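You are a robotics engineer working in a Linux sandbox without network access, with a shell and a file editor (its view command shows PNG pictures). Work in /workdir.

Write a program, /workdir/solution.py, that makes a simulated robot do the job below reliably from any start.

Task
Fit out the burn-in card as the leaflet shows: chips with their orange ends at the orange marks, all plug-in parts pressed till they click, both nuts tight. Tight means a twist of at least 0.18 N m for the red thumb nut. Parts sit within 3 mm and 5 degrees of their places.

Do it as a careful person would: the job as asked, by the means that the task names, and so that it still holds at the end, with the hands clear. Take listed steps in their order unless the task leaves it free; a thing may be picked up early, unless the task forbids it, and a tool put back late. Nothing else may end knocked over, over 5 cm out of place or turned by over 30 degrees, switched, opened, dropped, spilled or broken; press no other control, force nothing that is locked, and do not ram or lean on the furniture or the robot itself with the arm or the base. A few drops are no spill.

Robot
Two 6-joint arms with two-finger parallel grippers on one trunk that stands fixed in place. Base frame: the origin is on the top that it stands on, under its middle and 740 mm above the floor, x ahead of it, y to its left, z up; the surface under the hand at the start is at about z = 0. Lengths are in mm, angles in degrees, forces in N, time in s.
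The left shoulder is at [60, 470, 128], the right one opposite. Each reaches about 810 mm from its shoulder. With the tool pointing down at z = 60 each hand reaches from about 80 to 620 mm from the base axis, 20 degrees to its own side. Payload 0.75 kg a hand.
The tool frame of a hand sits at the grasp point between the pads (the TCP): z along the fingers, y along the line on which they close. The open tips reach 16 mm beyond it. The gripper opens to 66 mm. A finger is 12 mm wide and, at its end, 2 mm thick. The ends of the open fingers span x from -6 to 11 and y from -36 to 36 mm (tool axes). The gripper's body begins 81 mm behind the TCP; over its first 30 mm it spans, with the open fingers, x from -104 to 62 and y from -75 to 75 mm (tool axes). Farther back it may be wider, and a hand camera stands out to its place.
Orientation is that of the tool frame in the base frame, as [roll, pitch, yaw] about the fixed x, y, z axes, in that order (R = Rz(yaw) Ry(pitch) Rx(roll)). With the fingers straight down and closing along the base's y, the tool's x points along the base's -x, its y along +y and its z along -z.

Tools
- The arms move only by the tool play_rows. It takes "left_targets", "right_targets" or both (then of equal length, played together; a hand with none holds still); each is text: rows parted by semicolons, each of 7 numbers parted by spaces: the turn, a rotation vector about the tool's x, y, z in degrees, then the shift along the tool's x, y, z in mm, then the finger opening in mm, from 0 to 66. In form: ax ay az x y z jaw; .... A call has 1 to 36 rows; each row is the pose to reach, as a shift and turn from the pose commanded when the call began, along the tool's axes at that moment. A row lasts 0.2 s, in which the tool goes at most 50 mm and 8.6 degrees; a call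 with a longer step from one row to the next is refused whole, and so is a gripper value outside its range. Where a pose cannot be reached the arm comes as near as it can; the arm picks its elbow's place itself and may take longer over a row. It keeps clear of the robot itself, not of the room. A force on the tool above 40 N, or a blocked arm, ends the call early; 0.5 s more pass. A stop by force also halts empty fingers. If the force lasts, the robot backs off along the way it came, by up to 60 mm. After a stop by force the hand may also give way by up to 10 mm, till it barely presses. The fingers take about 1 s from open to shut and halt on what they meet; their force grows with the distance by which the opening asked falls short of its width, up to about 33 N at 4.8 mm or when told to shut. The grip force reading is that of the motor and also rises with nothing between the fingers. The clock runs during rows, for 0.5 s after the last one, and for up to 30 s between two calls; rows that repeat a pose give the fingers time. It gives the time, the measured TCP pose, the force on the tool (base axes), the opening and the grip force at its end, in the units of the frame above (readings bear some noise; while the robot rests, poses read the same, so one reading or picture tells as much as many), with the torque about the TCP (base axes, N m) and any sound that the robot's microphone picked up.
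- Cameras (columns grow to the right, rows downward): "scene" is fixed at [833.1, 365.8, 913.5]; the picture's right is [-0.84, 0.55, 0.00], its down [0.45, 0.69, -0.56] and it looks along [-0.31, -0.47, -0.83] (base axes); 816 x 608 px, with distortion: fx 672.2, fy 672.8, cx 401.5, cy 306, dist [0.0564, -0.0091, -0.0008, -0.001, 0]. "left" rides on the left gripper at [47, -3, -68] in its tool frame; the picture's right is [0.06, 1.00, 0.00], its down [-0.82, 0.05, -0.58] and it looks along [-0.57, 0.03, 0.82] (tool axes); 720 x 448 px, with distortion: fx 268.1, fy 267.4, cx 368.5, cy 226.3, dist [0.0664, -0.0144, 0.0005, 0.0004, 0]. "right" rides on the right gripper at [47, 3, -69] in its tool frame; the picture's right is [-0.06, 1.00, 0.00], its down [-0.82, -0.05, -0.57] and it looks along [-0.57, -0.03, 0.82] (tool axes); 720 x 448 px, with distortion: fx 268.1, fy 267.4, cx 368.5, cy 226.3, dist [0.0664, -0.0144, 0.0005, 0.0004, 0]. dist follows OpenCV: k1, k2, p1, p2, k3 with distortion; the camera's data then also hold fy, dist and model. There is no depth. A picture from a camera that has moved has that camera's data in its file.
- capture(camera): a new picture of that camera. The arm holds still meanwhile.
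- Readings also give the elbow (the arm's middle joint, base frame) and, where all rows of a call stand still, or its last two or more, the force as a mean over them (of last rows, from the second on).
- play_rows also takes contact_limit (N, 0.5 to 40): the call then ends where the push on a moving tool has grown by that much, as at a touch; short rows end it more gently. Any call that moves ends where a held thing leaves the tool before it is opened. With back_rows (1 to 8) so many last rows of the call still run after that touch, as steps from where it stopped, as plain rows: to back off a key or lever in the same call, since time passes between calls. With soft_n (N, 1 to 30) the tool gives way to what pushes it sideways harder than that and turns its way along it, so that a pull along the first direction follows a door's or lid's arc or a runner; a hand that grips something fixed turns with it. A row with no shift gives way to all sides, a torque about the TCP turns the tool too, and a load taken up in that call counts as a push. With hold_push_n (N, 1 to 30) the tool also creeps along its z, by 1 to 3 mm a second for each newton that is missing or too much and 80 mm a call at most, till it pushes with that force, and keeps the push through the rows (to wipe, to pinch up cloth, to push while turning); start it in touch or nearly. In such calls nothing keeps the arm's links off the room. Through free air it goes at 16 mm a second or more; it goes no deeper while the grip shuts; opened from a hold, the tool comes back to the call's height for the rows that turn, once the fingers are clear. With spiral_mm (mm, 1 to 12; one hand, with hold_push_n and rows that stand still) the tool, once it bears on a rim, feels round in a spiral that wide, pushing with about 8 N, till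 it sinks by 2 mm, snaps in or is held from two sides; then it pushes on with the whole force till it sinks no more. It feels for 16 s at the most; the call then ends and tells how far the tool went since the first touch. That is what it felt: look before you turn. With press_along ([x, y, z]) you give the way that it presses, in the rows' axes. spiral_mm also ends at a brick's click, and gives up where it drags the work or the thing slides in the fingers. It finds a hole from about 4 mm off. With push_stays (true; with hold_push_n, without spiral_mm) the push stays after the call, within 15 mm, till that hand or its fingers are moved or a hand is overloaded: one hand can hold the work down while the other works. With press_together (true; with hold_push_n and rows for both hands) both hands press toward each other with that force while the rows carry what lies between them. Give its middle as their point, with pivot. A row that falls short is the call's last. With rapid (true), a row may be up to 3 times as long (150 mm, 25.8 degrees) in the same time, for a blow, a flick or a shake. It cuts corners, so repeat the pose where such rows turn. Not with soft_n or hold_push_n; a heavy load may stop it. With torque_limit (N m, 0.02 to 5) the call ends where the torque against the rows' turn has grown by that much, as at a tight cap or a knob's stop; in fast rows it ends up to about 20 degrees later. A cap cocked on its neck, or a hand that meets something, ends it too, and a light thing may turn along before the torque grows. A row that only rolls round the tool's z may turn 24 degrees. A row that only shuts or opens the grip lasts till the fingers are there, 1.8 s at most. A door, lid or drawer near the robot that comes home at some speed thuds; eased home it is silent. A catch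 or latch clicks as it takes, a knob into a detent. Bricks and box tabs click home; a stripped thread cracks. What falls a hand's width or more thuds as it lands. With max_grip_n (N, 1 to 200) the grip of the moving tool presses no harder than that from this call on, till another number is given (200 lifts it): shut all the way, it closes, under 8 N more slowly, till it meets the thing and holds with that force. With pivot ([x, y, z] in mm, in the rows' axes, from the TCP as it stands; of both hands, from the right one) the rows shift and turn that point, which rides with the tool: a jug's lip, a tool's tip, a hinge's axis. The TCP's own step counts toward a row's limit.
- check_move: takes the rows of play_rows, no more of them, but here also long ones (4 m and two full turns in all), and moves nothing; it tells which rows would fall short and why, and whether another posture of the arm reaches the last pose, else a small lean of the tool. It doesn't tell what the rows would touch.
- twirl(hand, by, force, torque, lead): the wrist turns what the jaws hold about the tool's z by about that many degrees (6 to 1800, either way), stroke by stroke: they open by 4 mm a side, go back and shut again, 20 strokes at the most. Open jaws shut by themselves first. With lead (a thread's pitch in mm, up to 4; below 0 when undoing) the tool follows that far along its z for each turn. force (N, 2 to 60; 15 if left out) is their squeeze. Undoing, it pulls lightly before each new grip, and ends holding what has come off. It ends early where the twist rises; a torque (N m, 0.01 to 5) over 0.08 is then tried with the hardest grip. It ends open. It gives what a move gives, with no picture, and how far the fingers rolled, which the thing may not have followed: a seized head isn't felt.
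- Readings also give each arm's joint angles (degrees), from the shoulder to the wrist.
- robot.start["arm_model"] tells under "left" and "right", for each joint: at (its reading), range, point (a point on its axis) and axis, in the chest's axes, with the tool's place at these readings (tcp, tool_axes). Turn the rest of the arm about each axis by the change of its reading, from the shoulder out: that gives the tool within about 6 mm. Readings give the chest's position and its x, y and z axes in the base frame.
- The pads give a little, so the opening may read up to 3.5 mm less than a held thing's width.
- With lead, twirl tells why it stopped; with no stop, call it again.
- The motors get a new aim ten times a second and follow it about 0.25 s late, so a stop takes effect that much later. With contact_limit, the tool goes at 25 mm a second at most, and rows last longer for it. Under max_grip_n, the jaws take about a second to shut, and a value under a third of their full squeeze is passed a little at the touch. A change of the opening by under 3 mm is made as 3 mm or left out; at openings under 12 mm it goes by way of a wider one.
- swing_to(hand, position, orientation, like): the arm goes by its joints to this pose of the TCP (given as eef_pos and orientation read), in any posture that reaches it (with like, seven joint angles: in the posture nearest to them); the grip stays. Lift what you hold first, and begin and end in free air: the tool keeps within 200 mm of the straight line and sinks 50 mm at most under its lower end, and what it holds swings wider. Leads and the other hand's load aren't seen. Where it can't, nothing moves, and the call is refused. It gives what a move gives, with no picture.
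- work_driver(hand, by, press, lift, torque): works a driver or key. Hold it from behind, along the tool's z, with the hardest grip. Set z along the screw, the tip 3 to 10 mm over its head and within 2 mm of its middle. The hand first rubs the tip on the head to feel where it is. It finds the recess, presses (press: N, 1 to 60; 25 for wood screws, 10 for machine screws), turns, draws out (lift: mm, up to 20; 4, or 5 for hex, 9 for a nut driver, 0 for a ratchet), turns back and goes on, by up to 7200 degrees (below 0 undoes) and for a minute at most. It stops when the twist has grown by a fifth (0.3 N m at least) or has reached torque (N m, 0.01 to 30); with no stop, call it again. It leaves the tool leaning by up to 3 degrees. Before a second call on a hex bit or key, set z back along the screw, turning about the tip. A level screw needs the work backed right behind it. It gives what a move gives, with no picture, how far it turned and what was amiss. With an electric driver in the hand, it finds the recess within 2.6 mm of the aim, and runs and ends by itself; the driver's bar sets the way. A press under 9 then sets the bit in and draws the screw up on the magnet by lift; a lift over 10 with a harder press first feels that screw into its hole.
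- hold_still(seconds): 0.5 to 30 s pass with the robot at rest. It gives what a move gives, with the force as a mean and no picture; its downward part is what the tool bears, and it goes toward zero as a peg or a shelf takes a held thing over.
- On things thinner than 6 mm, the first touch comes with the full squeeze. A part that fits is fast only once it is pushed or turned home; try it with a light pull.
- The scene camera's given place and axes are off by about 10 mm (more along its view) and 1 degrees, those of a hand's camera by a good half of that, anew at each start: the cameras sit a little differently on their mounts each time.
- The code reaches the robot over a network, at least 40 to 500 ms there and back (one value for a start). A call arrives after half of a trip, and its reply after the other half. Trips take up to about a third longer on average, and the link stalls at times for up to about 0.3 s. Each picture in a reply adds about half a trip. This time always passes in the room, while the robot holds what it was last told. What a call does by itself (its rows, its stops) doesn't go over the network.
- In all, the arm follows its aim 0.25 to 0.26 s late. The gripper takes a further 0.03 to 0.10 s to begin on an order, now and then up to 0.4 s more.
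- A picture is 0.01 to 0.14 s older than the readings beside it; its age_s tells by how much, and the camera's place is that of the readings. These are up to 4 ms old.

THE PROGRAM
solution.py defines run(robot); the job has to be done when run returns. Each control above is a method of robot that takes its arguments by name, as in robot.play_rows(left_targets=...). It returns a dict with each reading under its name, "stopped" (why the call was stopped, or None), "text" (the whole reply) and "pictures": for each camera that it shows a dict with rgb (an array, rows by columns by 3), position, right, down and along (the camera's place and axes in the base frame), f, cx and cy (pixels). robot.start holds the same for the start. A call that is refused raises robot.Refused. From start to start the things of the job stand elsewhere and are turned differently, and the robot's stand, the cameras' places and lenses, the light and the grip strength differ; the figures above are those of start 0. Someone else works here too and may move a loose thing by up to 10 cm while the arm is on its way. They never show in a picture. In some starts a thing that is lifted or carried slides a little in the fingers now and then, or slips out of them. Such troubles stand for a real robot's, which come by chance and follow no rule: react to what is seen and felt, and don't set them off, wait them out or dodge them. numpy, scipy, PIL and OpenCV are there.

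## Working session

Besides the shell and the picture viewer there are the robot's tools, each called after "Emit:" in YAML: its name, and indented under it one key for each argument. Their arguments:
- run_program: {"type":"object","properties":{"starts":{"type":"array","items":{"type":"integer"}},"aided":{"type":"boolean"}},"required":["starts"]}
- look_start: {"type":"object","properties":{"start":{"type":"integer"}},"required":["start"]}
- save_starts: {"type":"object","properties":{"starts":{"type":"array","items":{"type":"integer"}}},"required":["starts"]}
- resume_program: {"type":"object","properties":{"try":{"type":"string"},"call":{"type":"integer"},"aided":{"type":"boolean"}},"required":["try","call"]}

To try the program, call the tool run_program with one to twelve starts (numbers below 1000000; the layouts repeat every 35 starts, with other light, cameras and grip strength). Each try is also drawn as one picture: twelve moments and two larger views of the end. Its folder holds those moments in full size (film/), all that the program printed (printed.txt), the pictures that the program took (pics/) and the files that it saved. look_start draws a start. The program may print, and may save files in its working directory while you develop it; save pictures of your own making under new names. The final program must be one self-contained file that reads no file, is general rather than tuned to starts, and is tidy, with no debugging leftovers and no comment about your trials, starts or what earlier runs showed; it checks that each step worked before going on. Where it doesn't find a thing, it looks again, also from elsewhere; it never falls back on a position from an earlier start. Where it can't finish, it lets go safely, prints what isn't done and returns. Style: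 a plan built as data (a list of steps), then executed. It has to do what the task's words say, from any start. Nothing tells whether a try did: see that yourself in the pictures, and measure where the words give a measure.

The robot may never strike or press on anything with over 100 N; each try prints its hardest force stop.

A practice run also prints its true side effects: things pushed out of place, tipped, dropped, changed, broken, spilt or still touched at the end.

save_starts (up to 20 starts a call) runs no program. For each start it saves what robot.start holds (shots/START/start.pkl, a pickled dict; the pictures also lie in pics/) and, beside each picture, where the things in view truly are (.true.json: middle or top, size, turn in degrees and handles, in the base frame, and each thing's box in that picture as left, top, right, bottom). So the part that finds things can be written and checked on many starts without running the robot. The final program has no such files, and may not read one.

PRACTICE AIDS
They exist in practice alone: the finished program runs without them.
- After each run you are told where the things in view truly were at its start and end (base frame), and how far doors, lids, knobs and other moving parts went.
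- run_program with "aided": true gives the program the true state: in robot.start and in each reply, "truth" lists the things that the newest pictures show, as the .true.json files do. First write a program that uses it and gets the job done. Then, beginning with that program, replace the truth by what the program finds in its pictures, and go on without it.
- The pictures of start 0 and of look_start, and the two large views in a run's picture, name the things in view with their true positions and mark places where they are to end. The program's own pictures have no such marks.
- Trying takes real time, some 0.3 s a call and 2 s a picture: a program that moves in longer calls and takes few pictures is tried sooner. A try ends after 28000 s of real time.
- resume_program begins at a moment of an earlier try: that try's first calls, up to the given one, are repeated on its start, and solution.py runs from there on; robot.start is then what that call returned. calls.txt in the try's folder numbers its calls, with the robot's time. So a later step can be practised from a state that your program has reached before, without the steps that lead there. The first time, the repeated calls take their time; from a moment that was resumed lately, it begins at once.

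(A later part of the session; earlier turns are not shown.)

```bash
cd /workdir; cat src/80_bench.py src/82_looking.py
```

```text
# ---------------------------------------------------------------- the workplace

LEVEL = np.cos(np.radians(4))
PARKED = {"left": np.array([25, -20, 95, 0, 100, 0.]), "right": np.array([-25, -20, 95, 0, 100, 0.])}


class Bench:
    """The robot and all that it knows about its table. The card's pose anchors the frame of every measurement."""

    def __init__(self, robot):
        self.robot = robot
        self.arms = {side: Arm(robot, side) for side in ("left", "right")}
        self.card = self.leaflet = self.table = self.scene_pose = self.active = None
        self.trays, self.parts, self.fixtures = [], [], []
        self.lost = []  # where parts have gone missing
        self.card_lost = False
        self.done = set()  # names of steps

    def space(self, without=None):
        solids = card_solids(self.card) + leaflet_solids(self.leaflet) + self.fixtures
        solids += [solid for tray in self.trays for solid in tray_solids(*tray)]
        solids += [part.solid() for part in self.parts if part is not without]
        ring = carry(turn(2, np.arange(0, 360, 30)), [X])[:, 0]
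        bases = [arm.model.base()[:3, 3] * (1, 1, 0) + radius * ring + top * Z
                 for arm in self.arms.values() for radius, top in ((104, 25), (78, 170))]
        return Space(solids, bases)

    def places(self, part, anyhow=False):
        """Poses in which a part can be set down for a new grasp: on flat ground, with room around it."""
        kind, (x, y), space = part.kind, self.card[:2, 3], self.space(part)
        rests = [np.eye(4)]
        if kind is not BAR and (anyhow or not kind.squat or part.pose[2, 2] < -.5):
            rests += [turn(axis, angle) for axis in range(1 + anyhow) for angle in (90, -90)]
        room, count, spacing = (20, 300, 15) if kind is BAR else (kind.size[:2].max() / 2 + 13, 20, 70)
        poses = resting_poses(kind, space.open_spots((x - 220, y - 400), (x + 120, y + 400), room, count, spacing), rests)
        poses = poses[space.above(carry(poses, kind.rims.only(slice(None, None, 3)).points), 9) > -9.5]
        return (poses[:100, None] @ kind.equals[:2]).reshape(-1, 4, 4) if kind is BAR else poses

    def fitted(self, site):
        for part in self.parts:
            if part.site == site:
                return part
        raise Mishap(f"nothing is fitted at {site}")

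    def forget(self, part):
        """Notes that a part is no longer where it was."""
        self.parts.remove(part)
        self.done.discard(part.site)
        self.lost.append(part.pose[:3, 3])

    def move_card(self, pose):
        """Notes that the card stands elsewhere now, with all that is on it."""
        for part in self.parts:
            if self.on_card(part.pose[:3, 3]):
                part.pose = level(pose) @ inv(self.card) @ part.pose
        self.card = level(pose)

    def find_card_again(self):
        self.use(None)
        fit = find_card(self.scene(), .4)
        if fit is None:
            raise Mishap("the card is not to be seen")
        self.move_card(fit.pose)
        self.card_lost = False

    def clear_view(self):
        """Lifts both hands off the table's middle before anything on it is known."""
        for arm in self.arms.values():
            arm.aim = arm.q - 8 * SHOULDER
            arm.regain_aim()
            arm.travel(PARKED[arm.side], Space([block(shift(250, 0, 100), (300, 700, 200))]))

    def scene(self):
        view = View(self.robot.capture(camera="scene")["pictures"]["scene"])
        view.pose = view.pose if self.scene_pose is None else self.scene_pose
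        return view

    def take_bearings(self):
        view = self.scene()
        fit = find_card(view, .55)
        if fit is None:
            raise Mishap("the card is not to be seen")
        sight = fit.pose[:3, 3] - view.eye
        self.card = level(shift(-sight * fit.pose[2, 3] / sight[2]) @ fit.pose)
        view.pose = self.scene_pose = self.card @ inv(fit.pose) @ view.pose
        self.leaflet, self.trays, self.table = find_leaflet(view), find_trays(view), find_table(view, self.card)
        if self.leaflet is None:
            raise Mishap("the leaflet is not to be seen")

    def use(self, side):
        """Gives one arm the table to itself, or parks both."""
        for arm in self.arms.values():
            if arm.side != side and np.abs(arm.q - PARKED[arm.side]).max() > 5:
                arm.travel(PARKED[arm.side], self.space())
        self.active = self.arms.get(side)
        return self.active

    def learn_fingers(self, arm, view):
        """Finds where the camera sits on the hand."""
        edges = finger_edges(view.opening)
        bare = view.unmasked(arm.model.mount())
        starts = shift(steps_around(6) if not arm.model.finger_sights else np.zeros((1, 3)))
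        radii = (3, 2) if arm.model.finger_sights else (16, 10, 6, 4, 3, 2)
        fit = best_fit([bare], lambda eye: edges, starts, [6, 6, 6, .6, .6, .6], radii, .9, least=6., prior=np.eye(4))
        if fit.hits >= 48:
            arm.model.add_fingers(bare, fit)
            arm.place_view(view)

    def learn_card(self, arm, view):
        """Improves an arm's calibration by a picture of the card. Gives the fit, or None where it is poor."""
        known = len(arm.model.card_sights)
        turns = steps_around(3, (3, 3, 0) if known < 2 else (1, 1, 0) if known < 6 else (0, 0, 0))
        starts = [view.pose @ twist([0, 0, 0, *step]) @ inv(view.pose) @ self.card for step in turns]
        radii, spread = ((14, 10, 6, 4, 3, 2, 2), [30, 30, 30, 6, 6, 6]) if known < 6 else ((5, 3, 2, 2), [4, 4, 4, 1, 1, 1])
        fit = best_fit([view], card_edges, starts, spread, radii, .8)
        if fit.share < .65 or fit.hits < 60:
            return None
        arm.model.add_card(view.q, view, fit, self.card)
        arm.place_view(view)
        return fit

    def calibrate(self, side, count=9):
        """Shows the card to a hand's camera from postures that differ as much as they can."""
        arm, space = self.use(side), self.space()
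        target = carry(self.card, (0, 40 * np.sign(arm.shoulder[1]), BOARD_Z))
        visited = []
        while len(arm.model.card_sights) < count:
            if len(visited) > 2 * count:
                raise Mishap(f"the {side} camera does not make out the card")
            settled = len(arm.model.card_sights) >= 3
            options = [arm.viewpoints(target, distance, (0, 15, 30, 45), space, 25 if settled else 55)
                       for distance in (200, 260, 330)]
            q, sights = (np.vstack(column) for column in zip(*options))
            novelty = np.min([np.linalg.norm((q - old) * (2, 2, 1, 1, 1, .4), axis=1) for old in visited], 0) if visited else 0
            visited.append(q[np.argmax(novelty * (.3 + settled) - 60 * sights[:, 2] - .15 * np.abs(q - arm.q).max(1))])
            arm.travel(visited[-1], space, OPEN if len(visited) % 3 else 30., 20 if settled else 45)
            view = arm.capture()
            self.learn_fingers(arm, view)
            self.learn_card(arm, view)

    def floor(self, point):
        """The height of the card, the tray or the table under a point."""
        in_tray = any((np.abs(carry(inv(pose), point))[:2] < np.array(size) / 2).all() for pose, size in self.trays)
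        return BOARD_Z if self.on_card(point) else TRAY_FLOOR * in_tray

    def on_card(self, point):
        return (np.abs(carry(inv(self.card), point)) < np.array(CARD_SIZE) / 2)[:2].all()

    def on_table(self, point):
        """Whether a loose part may be at a point: not off the table, nor on the leaflet or an arm's base."""
        leaflet = carry(inv(self.leaflet), point)
        return (cv2.pointPolygonTest(self.table, tuple(point[:2]), True) > -5 and not (leaflet[0] < 0 and abs(leaflet[1]) < 210)
                and all(np.linalg.norm((point - arm.model.base()[:3, 3])[:2]) > 95 for arm in self.arms.values()))

    def unexplained(self, view):
        """A picture without all that is known to be there, except the table, the trays and the card's board."""
        walls = tray_solids(self.card, CARD_SIZE[:2], BOARD_Z)[:4]
        known = card_solids(self.card)[1:] + walls + self.fixtures + [part.solid() for part in self.parts]
        return view.without(known + [np.vstack(leaflet_solids(self.leaflet))], 2)

    def unobstructed(self, view, part):
        """A picture without the things that may hide a part, or blend with it."""
        middle, foot = part.pose[:3, 3], part.solid()[:, 2].min()
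        solids = [np.vstack(leaflet_solids(self.leaflet))]
        if not self.on_card(middle) and self.on_card(view.at_height(view.project(middle * (1, 1, 0)), BOARD_Z)):
            solids.append(card_solids(self.card)[0])
        for other in self.parts:
            nearer = np.linalg.norm(other.pose[:3, 3] - view.eye) < np.linalg.norm(middle - view.eye)
            if other is not part and other.pose[2, 3] > foot and (nearer or other.kind.colour == part.kind.colour):
                solids.append(other.solid())
        return view.without(solids)

    def missing(self):
        """How many parts of each kind are neither in sight nor in a hand."""
        known = [part.kind for part in self.parts] + [arm.part.kind for arm in self.arms.values() if arm.part]
        return {kind: kind.count - known.count(kind) for kind in KINDS if known.count(kind) < kind.count}

    def at_rest(self, kind, pose):
        """A measured pose, set level on the table or a tray if it nearly is so."""
        up, floor = upward(pose), self.floor(pose[:3, 3])
        if kind.flips and pose[2, 2] < -.5:
            pose = pose @ turn(0, 180)
        lowest = kind.solid(pose)[:, 2].min()
        if up[2] < LEVEL or kind is BAR:
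            return shift(0, 0, max(0, -lowest)) @ pose
        pose = nudge(pose, [0, 0, 0, *np.degrees(np.cross(up, Z))])
        return kind.set_on(pose, floor) if lowest < floor + 2.5 else pose


# ---------------------------------------------------------------- looking for parts

PLAUSIBLE, CONVINCING = .5, .62  # merits
LABEL_CONTRAST = .04
SHARP = .7  # pixels a millimetre that it takes to tell a plain face from a labelled one


def look_at(bench, target, distance, rate):
    """Takes a picture of a point, along the line of sight that `rate` likes best among the free ones."""
    space, options = bench.space(), []
    for arm, farther in itertools.product(bench.arms.values(), (0, 50, 120)):
        q, sights = arm.viewpoints(target, distance + farther, (0, 15, 30, 45, 55), space, 16)
        if len(q):
            hidden = space.above(target - sights[:, None] * np.arange(35, distance, 8)[:, None], 0) < 0
            scores = rate(sights) - hidden - np.abs(q - arm.q).max(1) / 700 - farther / 200 - .2 * (arm is not bench.active)
            options.append((scores.max(), arm, q[scores.argmax()]))
    if not options:
        raise Mishap("no hand can bring its camera there")
    _, arm, q = max(options, key=lambda option: option[0])
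    bench.use(arm.side).travel(q, space, OPEN)
    return arm.capture()


def look_anew(bench, target, distance, views, faces=np.zeros((0, 3))):
    """Adds a picture of a point from another side, which shows as many faces with these normals as it can."""
    def rate(sights):
        stale = sum(ramp(sights @ unit(target - old.eye), .6, 1) for old in views)
        return ramp(-sights @ faces.T, .25, .65).sum(1) - (1 if views else 4) * np.abs(sights[:, 2] + .83) - stale

    views.append(look_at(bench, target, distance, rate))


def refit(bench, part, views):
    """Fits a part to pictures: from where it is thought to be, and from scratch unless that is beyond doubt. Gives the merit."""
    kind, space = part.kind, bench.space(part)
    views = [bench.unobstructed(view, part) for view in views]
    pose = fit_part(views, kind, part.pose, [4, 4, 2, 3, 3, 6], (8, 5, 3, 2)).pose
    pose = fit_part(views, kind, slide_bar(views, pose, 60) if kind is BAR else pose, [3, 3, 2, 3, 3, 4]).pose
    score = merit(views, kind, pose) - doubt(kind, pose, space)
    if kind is not BAR and not (part.oriented and score > CONVINCING):
        rival, elsewhere = locate(views, kind, part.pose[:3, 3], space)
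        if rival > score + .02:
            score, pose, part.oriented = rival, elsewhere, False
    LOG.append(dict(tag="refit", kind=kind.name, was=part.pose, pose=pose, score=float(score), count=len(views), tilt=float(np.degrees(np.arccos(min(1, upward(pose)[2]))))))
    part.pose = pose if score > PLAUSIBLE else part.pose
    return score


def confirm(bench, part, views):
    """Measures a part from close by, adding to the pictures till they leave no doubt. Tells whether it is there."""
    if part.kind is BAR:
        for _ in range(2):
            ends = carry(part.pose, [-100 * X, 100 * X])
            views[:] = [look_at(bench, end, 170, lambda sights: -4 * sights[:, 2]) for end in ends]
            score = refit(bench, part, views)
            if np.linalg.norm(ends.mean(0) - part.pose[:3, 3]) < 25:
                break
        return score > PLAUSIBLE
    for count, enough in enumerate((CONVINCING, CONVINCING, PLAUSIBLE)):
        look_anew(bench, part.pose[:3, 3], 135, views)
        if count or part.oriented:
            score = refit(bench, part, views)
            if score > enough and (count or part.oriented and upward(part.pose)[2] > LEVEL):
                return True
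            if count and score < PLAUSIBLE / 2:
                break
    return False


def orient(bench, part, views):
    """Looks at a part from more sides till it is clear which face is its top. Tells whether it has become clear."""
    kind, tops = part.kind, part.kind.tops()
    while not part.oriented and (kind.label or kind.marks):
        bare = [bench.unobstructed(view, part) for view in views]
        poses = [fit_edges([view], kind.edges, part.pose, (1.5, 1.5, 1, .5, .5, 1), (3, 2), least=4.).pose for view in bare]
        sharpness, contrast = np.array([max(label_contrast(view, kind, pose @ top) for view, pose in zip(bare, poses))
                                        for top in tops]).T
        LOG.append(dict(tag="label", kind=kind.name, sharpness=sharpness.copy(), contrast=contrast.copy()))
        unseen, normals = sharpness < SHARP, (part.pose @ tops)[:, :3, 2]
        sideways = unseen & (normals[:, 2] > -.7)
        part.oriented = (contrast * ~unseen).max() > LABEL_CONTRAST
        if part.oriented or not sideways.any() or len(views) > 3 + unseen.sum():
            top = tops[np.argmax(contrast * ~unseen if part.oriented else unseen)]
            part.pose = fit_part(bare, kind, part.pose @ top, [2, 2, 2, 2, 2, 2]).pose
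            return part.oriented or unseen.sum() == 1 or (unseen.any() and not sideways.any())
        look_anew(bench, part.pose[:3, 3], 135, views, normals[sideways])
    part.oriented = part.oriented or kind is BAR or part.pose[2, 2] > LEVEL
    return True


def inspect(bench, part):
    """Makes sure of where a part lies and, as far as it can, of how. Tells whether its top is known."""
    views = []
    if not confirm(bench, part, views):
        bench.forget(part)
        raise Mishap(f"the {part.kind.name} is not where it was")
    check_neighbours(bench, views[-1], part)
    known = orient(bench, part, views)
    part.pose = bench.at_rest(part.kind, part.pose)
    return known


def candidates(bench, views, kinds):
    """Parts of some kinds, all of one colour, that the pictures may show; each with its merit."""
    space, tried = bench.space(), []
    for view in views:
        for point in seeds(bench.unexplained(view), kinds[0].colour, bench.floor):
            ray = unit(point - view.eye)
            if not bench.on_table(point) or any(np.linalg.norm(np.cross(old - point, ray)) < reach for old, reach in tried):
                continue
            tried.append((point, 7))
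            for kind in kinds:
                clear = [bench.unobstructed(one, Part(kind, shift(point))) for one in views]
                score, pose = locate_bar(clear, point) if kind is BAR else locate(clear, kind, point, space)
                LOG.append(dict(tag="cand", kind=kind.name, point=point, score=score, pose=pose))
                if score > .8 * PLAUSIBLE:
                    tried += [(spot, 20 if score > CONVINCING else 8) for spot in Part(kind, pose).core()]
                    yield score - .1 * (len(showing(views, point, 2)) == 1), Part(kind, pose)


def recognise(bench, views):
    """Adds the missing parts that the pictures show, the most convincing and largest first. Doubtful ones get a closer look."""
    groups = [[kind for kind in bench.missing() if kind is BAR]]
    groups += [[kind for kind in bench.missing() if kind.colour == colour and kind is not BAR]
               for colour in dict.fromkeys(kind.colour for kind in KINDS)]
    found = [candidate for kinds in groups if kinds for candidate in candidates(bench, views, kinds)]
    refuted = []
    for score, part in sorted(found, key=lambda item: -item[0] - .06 * np.log(item[1].kind.size.prod())):
        rivals = bench.parts + [other for other in refuted if other.kind is part.kind]
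        if part.kind in bench.missing() and len(refuted) < 8 and not any(part.overlaps(other) for other in rivals):
            bench.parts.append(part)
            if score < CONVINCING and not confirm(bench, part, []):
                refuted.append(bench.parts.pop())
            LOG.append(dict(tag="note", what="found", kind=part.kind.name, at=part.pose[:3, 3], score=100 * float(score), kept=part in bench.parts))


def survey(bench):
    """Looks over both trays, quarter by quarter."""
    for tray, _ in sorted(bench.trays, key=lambda tray: tray[0][1, 3]):
        for x, y in ((-70, -70), (80, -70), (80, 70), (-70, 70)):
            towards = unit(-tray[:3, :2] @ (x, y) / 250 - Z)
            yield look_at(bench, carry(tray, (x, y, 10)), 250, lambda sights: 3 * sights @ towards)


def blobs(bench, view):
    """Points at which a picture shows the colour of a missing part, likeliest first."""
    view = bench.unexplained(view)
    found = [[point for point in seeds(view, colour, bench.floor) if bench.on_table(point)]
             for colour in dict.fromkeys(kind.colour for kind in bench.missing())]
    return [point for rank in itertools.zip_longest(*found) for point in rank if point is not None]


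def hiding_places(bench):
    """Where to look for missing parts: where one was lost, where the scene camera sees its colour, and all around the card."""
    yield from bench.lost
    bench.use(None)
    yield from blobs(bench, bench.scene())[:8]
    yield from filter(bench.on_table, bench.card[:3, 3] + steps_around(140, (1, 3, 0)))


def search(bench):
    """Looks about till no part is missing."""
    looked, places = [], hiding_places(bench)
    while bench.missing() and (target := next(places, None)) is not None:
        target = target * (1, 1, 0) + (bench.floor(target) + 15) * Z
        if all(np.linalg.norm(target - old) > 50 for old in looked):
            looked.append(target)
            views = [look_at(bench, target, 230, lambda sights: -2 * sights[:, 2])]
            while len(views) < 3 and blobs(bench, views[0]):
                look_anew(bench, target, 230, views)
            recognise(bench, views)
    bench.lost = []


def measure(bench, part, view, spread=(1.5, 1.5, 1, .5, .5, 2)):
    """The pose of a known part by one picture, or None where it is not there."""
    view = bench.unobstructed(view, part)
    fits = [fit_part([view], part.kind, part.pose, spread, (8, 5, 3, 2)),
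            fit_edges([view], part.kind.edges, part.pose, spread, (4, 3, 2, 2), least=4.)]
    fit = max(fits, key=lambda fit: fit.hits)
    colours = agreement(view, part.kind, fit.pose)
    LOG.append(dict(tag="measure", kind=part.kind.name, was=part.pose, pose=fit.pose, hits=[(f.hits, f.seen) for f in fits], agree=colours or 0))
    if fit.seen < 10:
        return part.pose
    coloured = colours is None or colours > .42 * part.kind.clarity
    return fit.pose if fit.share > (.45 if coloured else .68) else None


def check_neighbours(bench, view, part):
    """Makes sure that the other loose parts which a picture should show well are still there."""
    for other in [other for other in bench.parts if other is not part and not other.site and other.kind is not BAR]:
        clear, middle = bench.unobstructed(view, other), other.pose[:3, 3]
        if match(clear, other.kind, other.pose[None])[1][0] > .8 and np.linalg.norm(middle - view.eye) < 230:
            if measure(bench, other, view, (3, 3, 2, 1, 1, 4)) is None:
                other.oriented = False
                if locate([clear], other.kind, middle, bench.space(other))[0] < PLAUSIBLE:
                    bench.forget(other)
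    if bench.lost:
        raise Mishap("a part is not where it was")
```

```bash
cd /workdir; cat src/40_card.py src/42_parts.py src/68_finding.py
```

```text
# ---------------------------------------------------------------- the card

BOARD_Z = 23.6
BOARD_SIZE = (185., 264.5)
CARD_SIZE = (190., 270., BOARD_Z)
STUD_TOP = 92.
STUDS = {"S1": (-55., -118.), "S2": (-55., 118.)}
CHANNELS = (-75., -25., 25., 75.)
# Sockets by name: middle (x, y), outer size (x, y) and height, in the card's frame.
SOCKETS = {
    **{f"U{k + 1}": (-55., y, 42., 34., 5.7) for k, y in enumerate(CHANNELS)},
    **{f"R{k + 1}": (8., y, 36., 26., 8.6) for k, y in enumerate(CHANNELS)},
    "F1": (64., -100., 21., 32., 8.6), "F2": (64., -58., 21., 32., 8.6),
    "J1": (64., -8., 32., 21., 8.6), "J2": (64., 34., 32., 21., 8.6),
    "K1": (64., 94., 30., 38., 8.6),
}
WHITE, BLACK, ORANGE, GREEN = (.5, 0, .5), (0, -1, 0), (1, -.5, -.5), (-1, 1, 0)


def rectangle(x, y, z, length, width, counts, tint):
    """The four sides of a level rectangle, each as (outward, middle, edges)."""
    for outward, count in zip((X, -X, Y, -Y), counts):
        middle = np.array([x, y, z]) + outward * (length / 2, width / 2, 0)
        half = np.cross(Z, outward) * (length / 2, width / 2, 0)
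        yield outward, middle, Edges.line(middle - half, middle + half, outward, count, tint)


def card_outline():
    """All edges of the card, and for each point on which side of its wall the eye has to be (0: any)."""
    pieces = []
    for name, (x, y, length, width, height) in SOCKETS.items():
        black = name.startswith("U")
        top = rectangle(x, y, BOARD_Z + height, length, width, [4] * 4, BLACK if black else WHITE)
        pieces += [(e, -1 if black else 0) for _, _, e in top]
        if black:
            pieces += [(e, 1) for _, _, e in rectangle(x, y, BOARD_Z, length, width, [4] * 4, BLACK)]
            pieces += [(e, 0) for _, _, e in rectangle(-30.3, y, BOARD_Z, 5.5, 30.5, [3, 0, 1, 1], ORANGE)]
    pieces += [(e, 0) for _, _, e in rectangle(0, 0, BOARD_Z, *BOARD_SIZE, [24, 24, 18, 18], GREEN)]
    return Edges.join([e for e, _ in pieces]), np.concatenate([np.full(len(e.points), s) for e, s in pieces])


CARD_EDGES, CARD_EDGE_SIDES = card_outline()


def card_edges(eye):
    return CARD_EDGES.only(CARD_EDGE_SIDES * ((eye - CARD_EDGES.points) * CARD_EDGES.outward).sum(1) >= 0)



# ---------------------------------------------------------------- the parts

TURNS = np.array([frame(x, y, np.cross(x, y)) for x, y in itertools.product(np.vstack([np.eye(3), -np.eye(3)]), repeat=2)
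                  if x @ y == 0])


def block(pose, size):
    return carry(pose, CORNERS * size)


@dataclass(eq=False)
class Kind:
    """A kind of part: a prism about its z, which points up once it is fitted."""
    name: str
    colour: str
    size: tuple
    count: int
    sides: int = 4
    bevel: float = .35
    marks: tuple = ()  # level patches: x, y, z, length, width, colour
    holes: tuple = ()  # through holes along z: x, diameter
    hub: float = 0.  # how far a collar stands out below
    fins: int = 0  # plates across x, whose tips are all there is of the top
    label: tuple = None  # what tells the top from the other faces: length, width, and its ink
    shade: float = None  # tells drab kinds apart: the log of their brightness against the ground
    clarity: float = 1.  # how well it stands out in pictures
    halves: int = 2  # in how many turns about z it fits its place
    flips: bool = False  # whether it also fits upside down
    closings: tuple = (0, 1, 2)  # the axes along which fingers can close on it

    def __post_init__(self):
        self.size = np.array(self.size, float)
        angles = np.arange(self.sides) * 360 / self.sides
        normals = carry(turn(2, angles), [X])[:, 0]
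        ring = carry(turn(2, angles + 180 / self.sides), [X])[:, 0] / np.cos(np.pi / self.sides)
        tops, feet = ((ring + way * Z) * (self.size - self.bevel) / 2 for way in (1, -1))
        self.corners = np.vstack([tops, feet])
        lines = [line for k in range(self.sides) for line in (
            (tops[k - 1], tops[k], Z, normals[k]), (feet[k - 1], feet[k], -Z, normals[k]),
            (feet[k], tops[k], normals[k], normals[(k + 1) % self.sides]))]
        counts = [int(np.clip(np.linalg.norm(b - a) / 3.5, 2, 30)) for a, b, _, _ in lines]
        combs = [self.fins > 0 and m[2] > .5 and abs(n[1]) > .5 for _, _, m, n in lines]
        counts = np.where(combs, self.fins, counts)
        self.rims = Edges.join([Edges.line(a, b, m + n, count, trim=1.06 if comb else .85)
                                for (a, b, m, n), count, comb in zip(lines, counts, combs)])
        self.rim_faces = np.repeat([line[2:] for line in lines], counts, 0)
        self.details = [(1, edges) for x, y, z, length, width, _ in self.marks
                        for _, _, edges in rectangle(x, y, z, length, width, [3] * 4, (0, 0, 0))]
        ring = carry(turn(2, np.arange(0, 360, 30)), [X])[:, 0]
        self.details += [(way, Edges((x, 0, z) + diameter / 2 * ring, np.cross(Z, ring), ring, 0 * ring))
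                         for x, diameter in self.holes for way, z in ((1, self.size[2] / 2), (-1, self.foot))]
        self.skin = np.vstack([self.rims.points[::2], self.solid(np.eye(4))])
        # Turns that leave the outline nearly as it is, and those after which the part fits its place just as well.
        self.lookalikes = TURNS[np.abs(np.abs(TURNS[:, :3, :3]) @ self.size - self.size).max(1) < 4.5]
        self.equals = turn(2, np.arange(self.halves) * 360 / self.halves)
        if self.flips:
            self.equals = np.vstack([self.equals, self.equals @ turn(0, 180)])

    def facing(self, eyes):
        """For each rim point, the cosines under which its two faces are seen."""
        return (unit(eyes[..., None, :] - self.rims.points)[..., None, :] * self.rim_faces).sum(-1)

    def silhouette(self, eye):
        facing = self.facing(eye)
        edges = self.rims.only(facing.prod(1) < 0)
        edges.tint = np.full_like(edges.tint, 1 / 3)
        return edges

    def edges(self, eye):
        facing = self.facing(eye)
        creases = (facing.min(1) > .25) & (np.abs((self.rim_faces[:, 0] * self.rim_faces[:, 1]).sum(1)) < .1)
        seen = [self.rims.only((facing.prod(1) < 0) | creases)]
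        return Edges.join(seen + [e for way, e in self.details if way * unit(eye - e.points[0])[2] > .3])

    def rests(self):
        """The distinct ways to lie on a level top, as turns."""
        ways = []
        for way in TURNS:
            twins = self.lookalikes if self.label else self.equals
            if not any(np.allclose((way @ twin)[2, :3], old[2, :3]) for twin in twins for old in ways):
                ways.append(way)
        return np.array(ways)

    def tops(self):
        """The turns between which only a look at the top can decide."""
        if self.marks:
            return self.lookalikes
        return np.array(list({tuple(np.round(way[:3, 2])): way for way in self.lookalikes}.values()))

    @property
    def squat(self):
        """Whether it lies best the way that it is fitted."""
        return self.size[2] < self.size[:2].min()

    @property
    def foot(self):
        return -self.size[2] / 2 - self.hub

    def solid(self, pose):
        patches = [(0, 0, self.foot, *self.size[:2] / 2)] + [mark[:5] for mark in self.marks]
        patches = [block(pose @ shift(x, y, z), (length, width, 0)) for x, y, z, length, width in patches]
        return np.concatenate([carry(pose, self.corners), *patches], -2)

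    def set_on(self, poses, height):
        """The poses, raised or lowered till the part's lowest point is at that height."""
        return shift((height - self.solid(poses)[..., 2].min(-1))[..., None] * Z) @ poses


# Inks: the colours that they add, and a window (across, along; in half millimetres) that their strokes never fill.
DARK_INK, PALE_INK = ((-.6, -.4, 0), (3, 15)), ((.5, .5, 0), (3, 15))
GOLD, FIN_TIPS = ((.2, .2, -.4), (15, 3)), ((.2, .2, 0), (15, 15))
CHIP = Kind("chip", "chip", (34, 25.5, 12.6), 4, bevel=0, halves=1,
            marks=((-2.27, 0, 8.5, 18.1, 18.1, "dark"), (13.65, 0, 6.3, 6.7, 25.5, "orange")))
SINK = Kind("heat sink", "drab", (44, 35.8, 28.4), 4, bevel=0, fins=10, label=(36, 26, FIN_TIPS), shade=-1.3, clarity=.9)
BAR = Kind("clamp bar", "drab", (262, 20, 10), 1, bevel=0, holes=((-118, 10), (118, 10)), shade=.15, clarity=.65, flips=True, closings=(1,))
NUT = Kind("thumb nut", "red", (29, 29, 12), 2, sides=12, bevel=0, holes=((0, 8.5),), hub=4., halves=12, closings=(0,))
YELLOW_LOAD = Kind("yellow load module", "yellow", (28, 18, 28), 1, label=(5, 12, DARK_INK))
RED_LOAD = Kind("red load module", "red", (28, 18, 28), 1, label=(5, 12, PALE_INK))
WHITE_LOAD = Kind("white load module", "drab", (28, 18, 28), 1, label=(5, 12, DARK_INK), shade=.22, clarity=.85)
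BLUE_LOAD = Kind("blue load module", "blue", (28, 18, 28), 1, label=(5, 12, PALE_INK))
FUSE = Kind("fuse holder", "orange", (24, 13, 26), 2, label=(15, 6, DARK_INK))
RELAY = Kind("relay", "drab", (30, 22, 34), 1, label=(20, 7, DARK_INK), shade=0.)
PLUG = Kind("shorting plug", "drab", (24, 13, 26), 2, label=(17, 4, GOLD), shade=-1.)
KINDS = [BAR, CHIP, SINK, NUT, YELLOW_LOAD, RED_LOAD, WHITE_LOAD, BLUE_LOAD, FUSE, RELAY, PLUG]


@dataclass(eq=False)
class Part:
    """A part that has been found. Till it is `oriented`, any lookalike of its pose may be the true one."""
    kind: Kind
    pose: np.ndarray
    oriented: bool = False
    site: str = None  # where on the card it has been fitted
    seat: np.ndarray = None  # and its pose there, in the card's frame
    strokes: int = 0  # by which a nut has been turned down

    def solid(self):
        return self.kind.solid(self.pose)

    def core(self):
        """Points along the part's middle line."""
        length = self.kind.size[0] - self.kind.size[1]
        return carry(self.pose, np.linspace(-length / 2, length / 2, 1 + int(length / 5))[:, None] * X)

    def overlaps(self, other):
        return any((np.abs(carry(inv(one.pose), two.core())) < one.kind.size / 2 + two.kind.size.min() / 5).all(1).any()
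                   for one, two in ((self, other), (other, self)))


# ---------------------------------------------------------------- finding and measuring parts


def match(view, kind, poses):
    """For each pose: how well the colours in and around the part's outline agree, and what share of it shows."""
    eyes = carry(inv(poses), [view.eye])[:, 0]
    rims = kind.rims.only(slice(None, None, 2))
    rim = kind.facing(eyes)[:, ::2].prod(-1) < 0
    across = unit(np.cross(rims.along, rims.points - eyes[:, None]))
    across *= np.sign((across * rims.outward).sum(-1, keepdims=True))
    width = 2.2 * np.maximum(1, np.linalg.norm(eyes, axis=1) / view.focal[0])[:, None, None]
    inner, outer = (view.project(carry(poses, rims.points + way * width * across)) for way in (-1, 1))
    shown = rim * view.sample(inner, view.free, nearest=True) * view.sample(outer, view.free, nearest=True)
    inside, outside = (view.sample(pixels, view.likeness(kind.colour)) / 100 for pixels in (inner, outer))
    step = ramp(np.linalg.norm(view.sample(inner) - view.sample(outer), axis=-1), 10, 45)
    score = ((.5 * inside + .5 * (inside - outside).clip(0) * step + .2 * step) * shown).sum(1) / (1.2 * shown.sum(1) + 1e-6)
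    for x, y, z, length, width, colour in kind.marks:
        pixels = view.project(carry(poses, block(shift(x, y, z), (.5 * length, .6 * width, 0))[::2]))
        marked = view.sample(pixels, view.likeness(colour)).mean(1) / 100
        score += .3 * (marked - .7) * (unit(eyes)[:, 2] > .3) - .1 * (unit(eyes)[:, 2] <= .3)
    return score - .12 * kind.squat * (np.abs(poses[:, 2, 2]) < .7), shown.sum(1) / rim.sum(1).clip(1)


def off_shade(view, kind, pose):
    """By how much the part's upper face is too bright or too dark for its kind, against the ground: from 0 to 1."""
    if kind.shade is None:
        return 0.
    solid = kind.solid(pose)
    top = solid[np.argsort(-solid[:, 2])[:kind.sides]]
    ring = pose[:3, 3] + carry(turn(2, np.arange(0, 360, 20)), [(min(kind.size[0], 40), 0, 0)])[:, 0]
    inside, around = (view.sample(view.project(points)).max(1) for points in ((top + top.mean(0)) / 2, ring))
    ground = max(np.percentile(around, 65), .7 * np.percentile(view.rgb[::8, ::8].max(2), 85))
    return ramp(abs(np.log((np.median(inside) + 8) / (ground + 8)) - kind.shade), .2 if kind.shade > -.5 else .55, 1.2)


def agreement(view, kind, pose):
    """The match in one picture, from 0 to about 1, or None where it shows too little of the place."""
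    (score,), (shown,) = match(view, kind, pose[None])
    return score - .8 * off_shade(view, kind, pose) if shown > (.2 if kind is BAR else .55) else None


def showing(views, point, most):
    """The pictures that show a point best."""
    views = [view for view in views if view.shows(point + 8 * CORNERS).mean() > .5]
    return sorted(views, key=lambda view: np.linalg.norm(view.eye - point) / view.focal[0])[:most]


def fit_part(views, kind, pose, spread, coarse=(6, 4, 2)):
    """Fits by colour first, which shadows do not disturb, and then by the edges themselves."""
    rough = fit_edges([view.tinted(kind.colour) for view in views], kind.silhouette, pose, spread, coarse, least=8.)
    return fit_edges(views, kind.edges, rough.pose, spread, (2.5, 2, 2), least=4., prior=pose)


def seeds(view, colour, floor):
    """Points at the middles of those blobs of a colour that may be parts, widest first. `floor` tells the height at a point."""
    colour, radius = ("orange", 1.5) if colour == "chip" else (colour, 4.)
    pixels = np.stack(np.meshgrid(*(np.arange(n) for n in view.free.shape[::-1])), -1)
    mask = view.likeness(colour) > 50
    mask = cv2.morphologyEx(mask.astype(np.uint8), cv2.MORPH_OPEN, np.ones((3, 3)))
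    depth = cv2.distanceTransform(cv2.morphologyEx(mask, cv2.MORPH_CLOSE, np.ones((7, 7))) & view.free, cv2.DIST_L2, 5)
    depth = cv2.GaussianBlur(depth, (0, 0), 2)
    peaks = pixels[(depth >= cv2.dilate(depth, np.ones((13, 13)))) & (depth > 1.2)]
    if not len(peaks):
        return np.zeros((0, 3))
    points = view.at_height(peaks, np.array([[floor(point) + 12] for point in view.at_height(peaks, 30)]))
    wide = depth[peaks[:, 1], peaks[:, 0]] * np.linalg.norm(points - view.eye, axis=1) / view.focal[0]
    return points[np.argsort(-wide)][(np.sort(wide)[::-1] > radius) & (np.sort(wide)[::-1] < 36)]


def merit(views, kind, pose):
    """How well a pose explains the pictures by colours and edges, from 0 to about 1. Each picture may be a little off."""
    fits = [fit_edges([view], kind.edges, pose, (1.2, 1.2, 1.2, .3, .3, .3), (3, 2), least=4.) for view in views]
    colours = [score for view, fit in zip(views, fits) if (score := agreement(view, kind, fit.pose)) is not None]
    edges = sum(fit.hits for fit in fits) / (sum(fit.seen for fit in fits) + 6)
    return max(np.mean(colours or [0]), 0) ** .75 * edges / kind.clarity


def doubt(kind, pose, space):
    """How unlikely a part is to rest in a pose: tilted with nothing to lean on, in the air, or inside something."""
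    if kind is BAR:  # it lies on supports
        return 0.
    tilt = np.degrees(np.arccos(min(upward(pose)[2], 1)))
    slim = pose[:3, 3] + (kind.solid(pose) - pose[:3, 3]) * (.5, .5, 1)
    return ((.05 if space.uneven(pose[:3, 3], .6 * kind.size.max()) else .25) * ramp(tilt, 4, 12)
            + .3 * ramp(space.above(carry(pose, kind.skin), 2), 1, 9) + .3 * ramp(-space.above(slim, 0), 7, 20))


def locate(views, kind, point, space):
    """The best pose for a part that lies anyhow near a point, with its merit.

    Guesses in all ways of lying are dropped onto what is there, and the best ones are bred on by random nudges.
    """
    views, chance = showing(views, point, 3), np.random.default_rng(0)
    if not views:
        return 0., None

    def gaps(poses, slimmed):
        middles = poses[:, None, :3, 3]
        return space.above(middles + (carry(poses, kind.skin) - middles) * (slimmed, slimmed, 1), 0)

    def rate(poses):
        scores = np.mean([np.where(shown > .5, score, .3) for score, shown in (match(view, kind, poses) for view in views)], 0)
        return scores - .3 * ramp(gaps(poses, 1.1), 3, 12) - .3 * ramp(-gaps(poses, .5), 5, 18)

    flat = (turn(2, np.arange(0, 360, 15))[:, None] @ kind.rests()).reshape(-1, 4, 4)
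    tumbled = twist(np.hstack([np.zeros((3000, 3)), Rotation.random(3000, 0).as_rotvec(degrees=True)]))
    ray, starts = (point - views[0].eye) / (point - views[0].eye)[2], []
    searches = [(np.repeat(flat, 16, 0), 2, (1, 1, .4, .1, .1, 2.5)), (tumbled, 4, (1, 1, 1, 2.5, 2.5, 2.5))]
    for ways, count, freedom in searches[:1 + space.uneven(point, kind.size.max())]:
        aside = chance.normal(size=(len(ways), 3)) * (.2, .2, 0) * kind.size[0]
        heights = np.zeros(len(ways))
        for _ in range(3):
            poses = shift(point + aside + ray * heights[:, None]) @ ways
            heights = heights - gaps(poses, .5)
        scores = rate(poses)
        for kept, spread in ((16, 4), (8, 3), (5, 2), (4, 1.3), (3, .8)) if scores.max() > .33 else ():
            parents = poses[np.argsort(-scores)[:kept * count]]
            poses = nudge(parents, chance.normal(size=(20, len(parents), 6)) * freedom * spread)
            poses[0] = parents
            scores = rate(poses.reshape(-1, 4, 4)).reshape(20, -1)
            poses, scores = poses[scores.argmax(0), range(len(parents))], scores.max(0)
        best = []
        for pose in poses[np.argsort(-scores)][np.sort(scores)[::-1] > .35]:
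            if len(best) < count and all(apart(pose @ kind.equals, other)[1].min() > 12 for other in best):
                best.append(pose)
        starts += best
    fitted = [fit_part(views, kind, pose, [4, 4, 3, 6, 6, 8], (4, 2)).pose for pose in starts]
    return max(((merit(views, kind, pose) - doubt(kind, pose, space), pose) for pose in fitted),
               key=lambda item: item[0], default=(0., None))


def slide_bar(views, pose, reach):
    """The bar's pose, slid along its length to where its ends and holes show best."""
    slides, scores = np.arange(-reach, reach + .1, 1.)[:, None] * pose[:3, 0], 0
    for view in views:
        edges = BAR.edges(carry(inv(pose), view.eye))
        weights = 1 + 4 * (np.abs(edges.points[:, 0]) > 111) * np.hypot(*edges.along[:, 1:].T)
        sharpness = min(1, view.focal[0] / np.linalg.norm(view.eye - pose[:3, 3]))
        scores = scores + sharpness * edge_support(view, edges.moved(pose), shift(slides)) @ weights
    return shift(slides[np.argmax(scores)]) @ pose


def locate_bar(views, point):
    """The best pose for the clamp bar through a point, with its merit. One picture gives its line, the others its heights."""
    near = showing(views, point, 4)
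    if not near:
        return 0., None
    poses = shift(point) @ turn(2, np.arange(0, 180, 1.5))
    scores = match(near[0], BAR, poses)[0]
    if scores.max() < .35:
        return 0., None
    pixels, poses = near[0].project(carry(poses[scores.argmax()], [-80 * X, 80 * X])), []
    for heights in itertools.product(range(5, 90, 8), repeat=2):
        one, other = near[0].at_height(pixels, np.array(heights)[:, None])
        along = unit(other - one)
        poses.append(frame(along, unit(np.cross(Z, along)), unit(Z - along * along[2]), (one + other) / 2))
    poses = np.array(poses)
    scores = sum(score * shown for score, shown in (match(view, BAR, poses) for view in near)) - .3 * np.abs(poses[:, 2, 0])
    pose = poses[scores.argmax()]
    for reach in (130, 40):
        pose = slide_bar(views, fit_part(views, BAR, pose, [4, 4, 4, 2, 2, 2]).pose, reach)
    pose = fit_part(views, BAR, pose, [3, 3, 3, 2, 2, 2], (4, 2)).pose
    return merit(views, BAR, pose), pose


def label_contrast(view, kind, pose):
    """How sharply a picture shows the part's top (pixels a millimetre), and how much a label stands out on it."""
    sight = view.eye - carry(pose, kind.size[2] / 2 * Z)
    sharpness = unit(sight) @ pose[:3, 2] * view.focal[0] / np.linalg.norm(sight)
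    if kind.marks:
        x, y, z, length, width, colour = kind.marks[-1]
        points = block(pose @ shift(x, y, z), (.4 * length, .6 * width, 0))
        return sharpness * view.shows(points).all(), view.sample(view.project(points), view.likeness(colour)).mean() / 1000
    length, width, (ink, window) = kind.label
    x, y = np.meshgrid(*(np.arange(1.5 - half, half - 1.4, .5) for half in kind.size[:2] / 2))
    points = carry(pose, np.dstack([x, y, np.full(x.shape, kind.size[2] / 2)]))
    inside = (np.abs(x) < length / 2) & (np.abs(y) < width / 2)
    inked = np.log(cv2.GaussianBlur(view.sample(view.project(points)), (0, 0), 1) + 20) @ np.float32(ink)
    strokes = cv2.morphologyEx(inked, cv2.MORPH_TOPHAT, np.ones(window))[inside]
    return sharpness * view.shows(points)[inside].all(), np.sqrt(np.mean(strokes ** 2))
```

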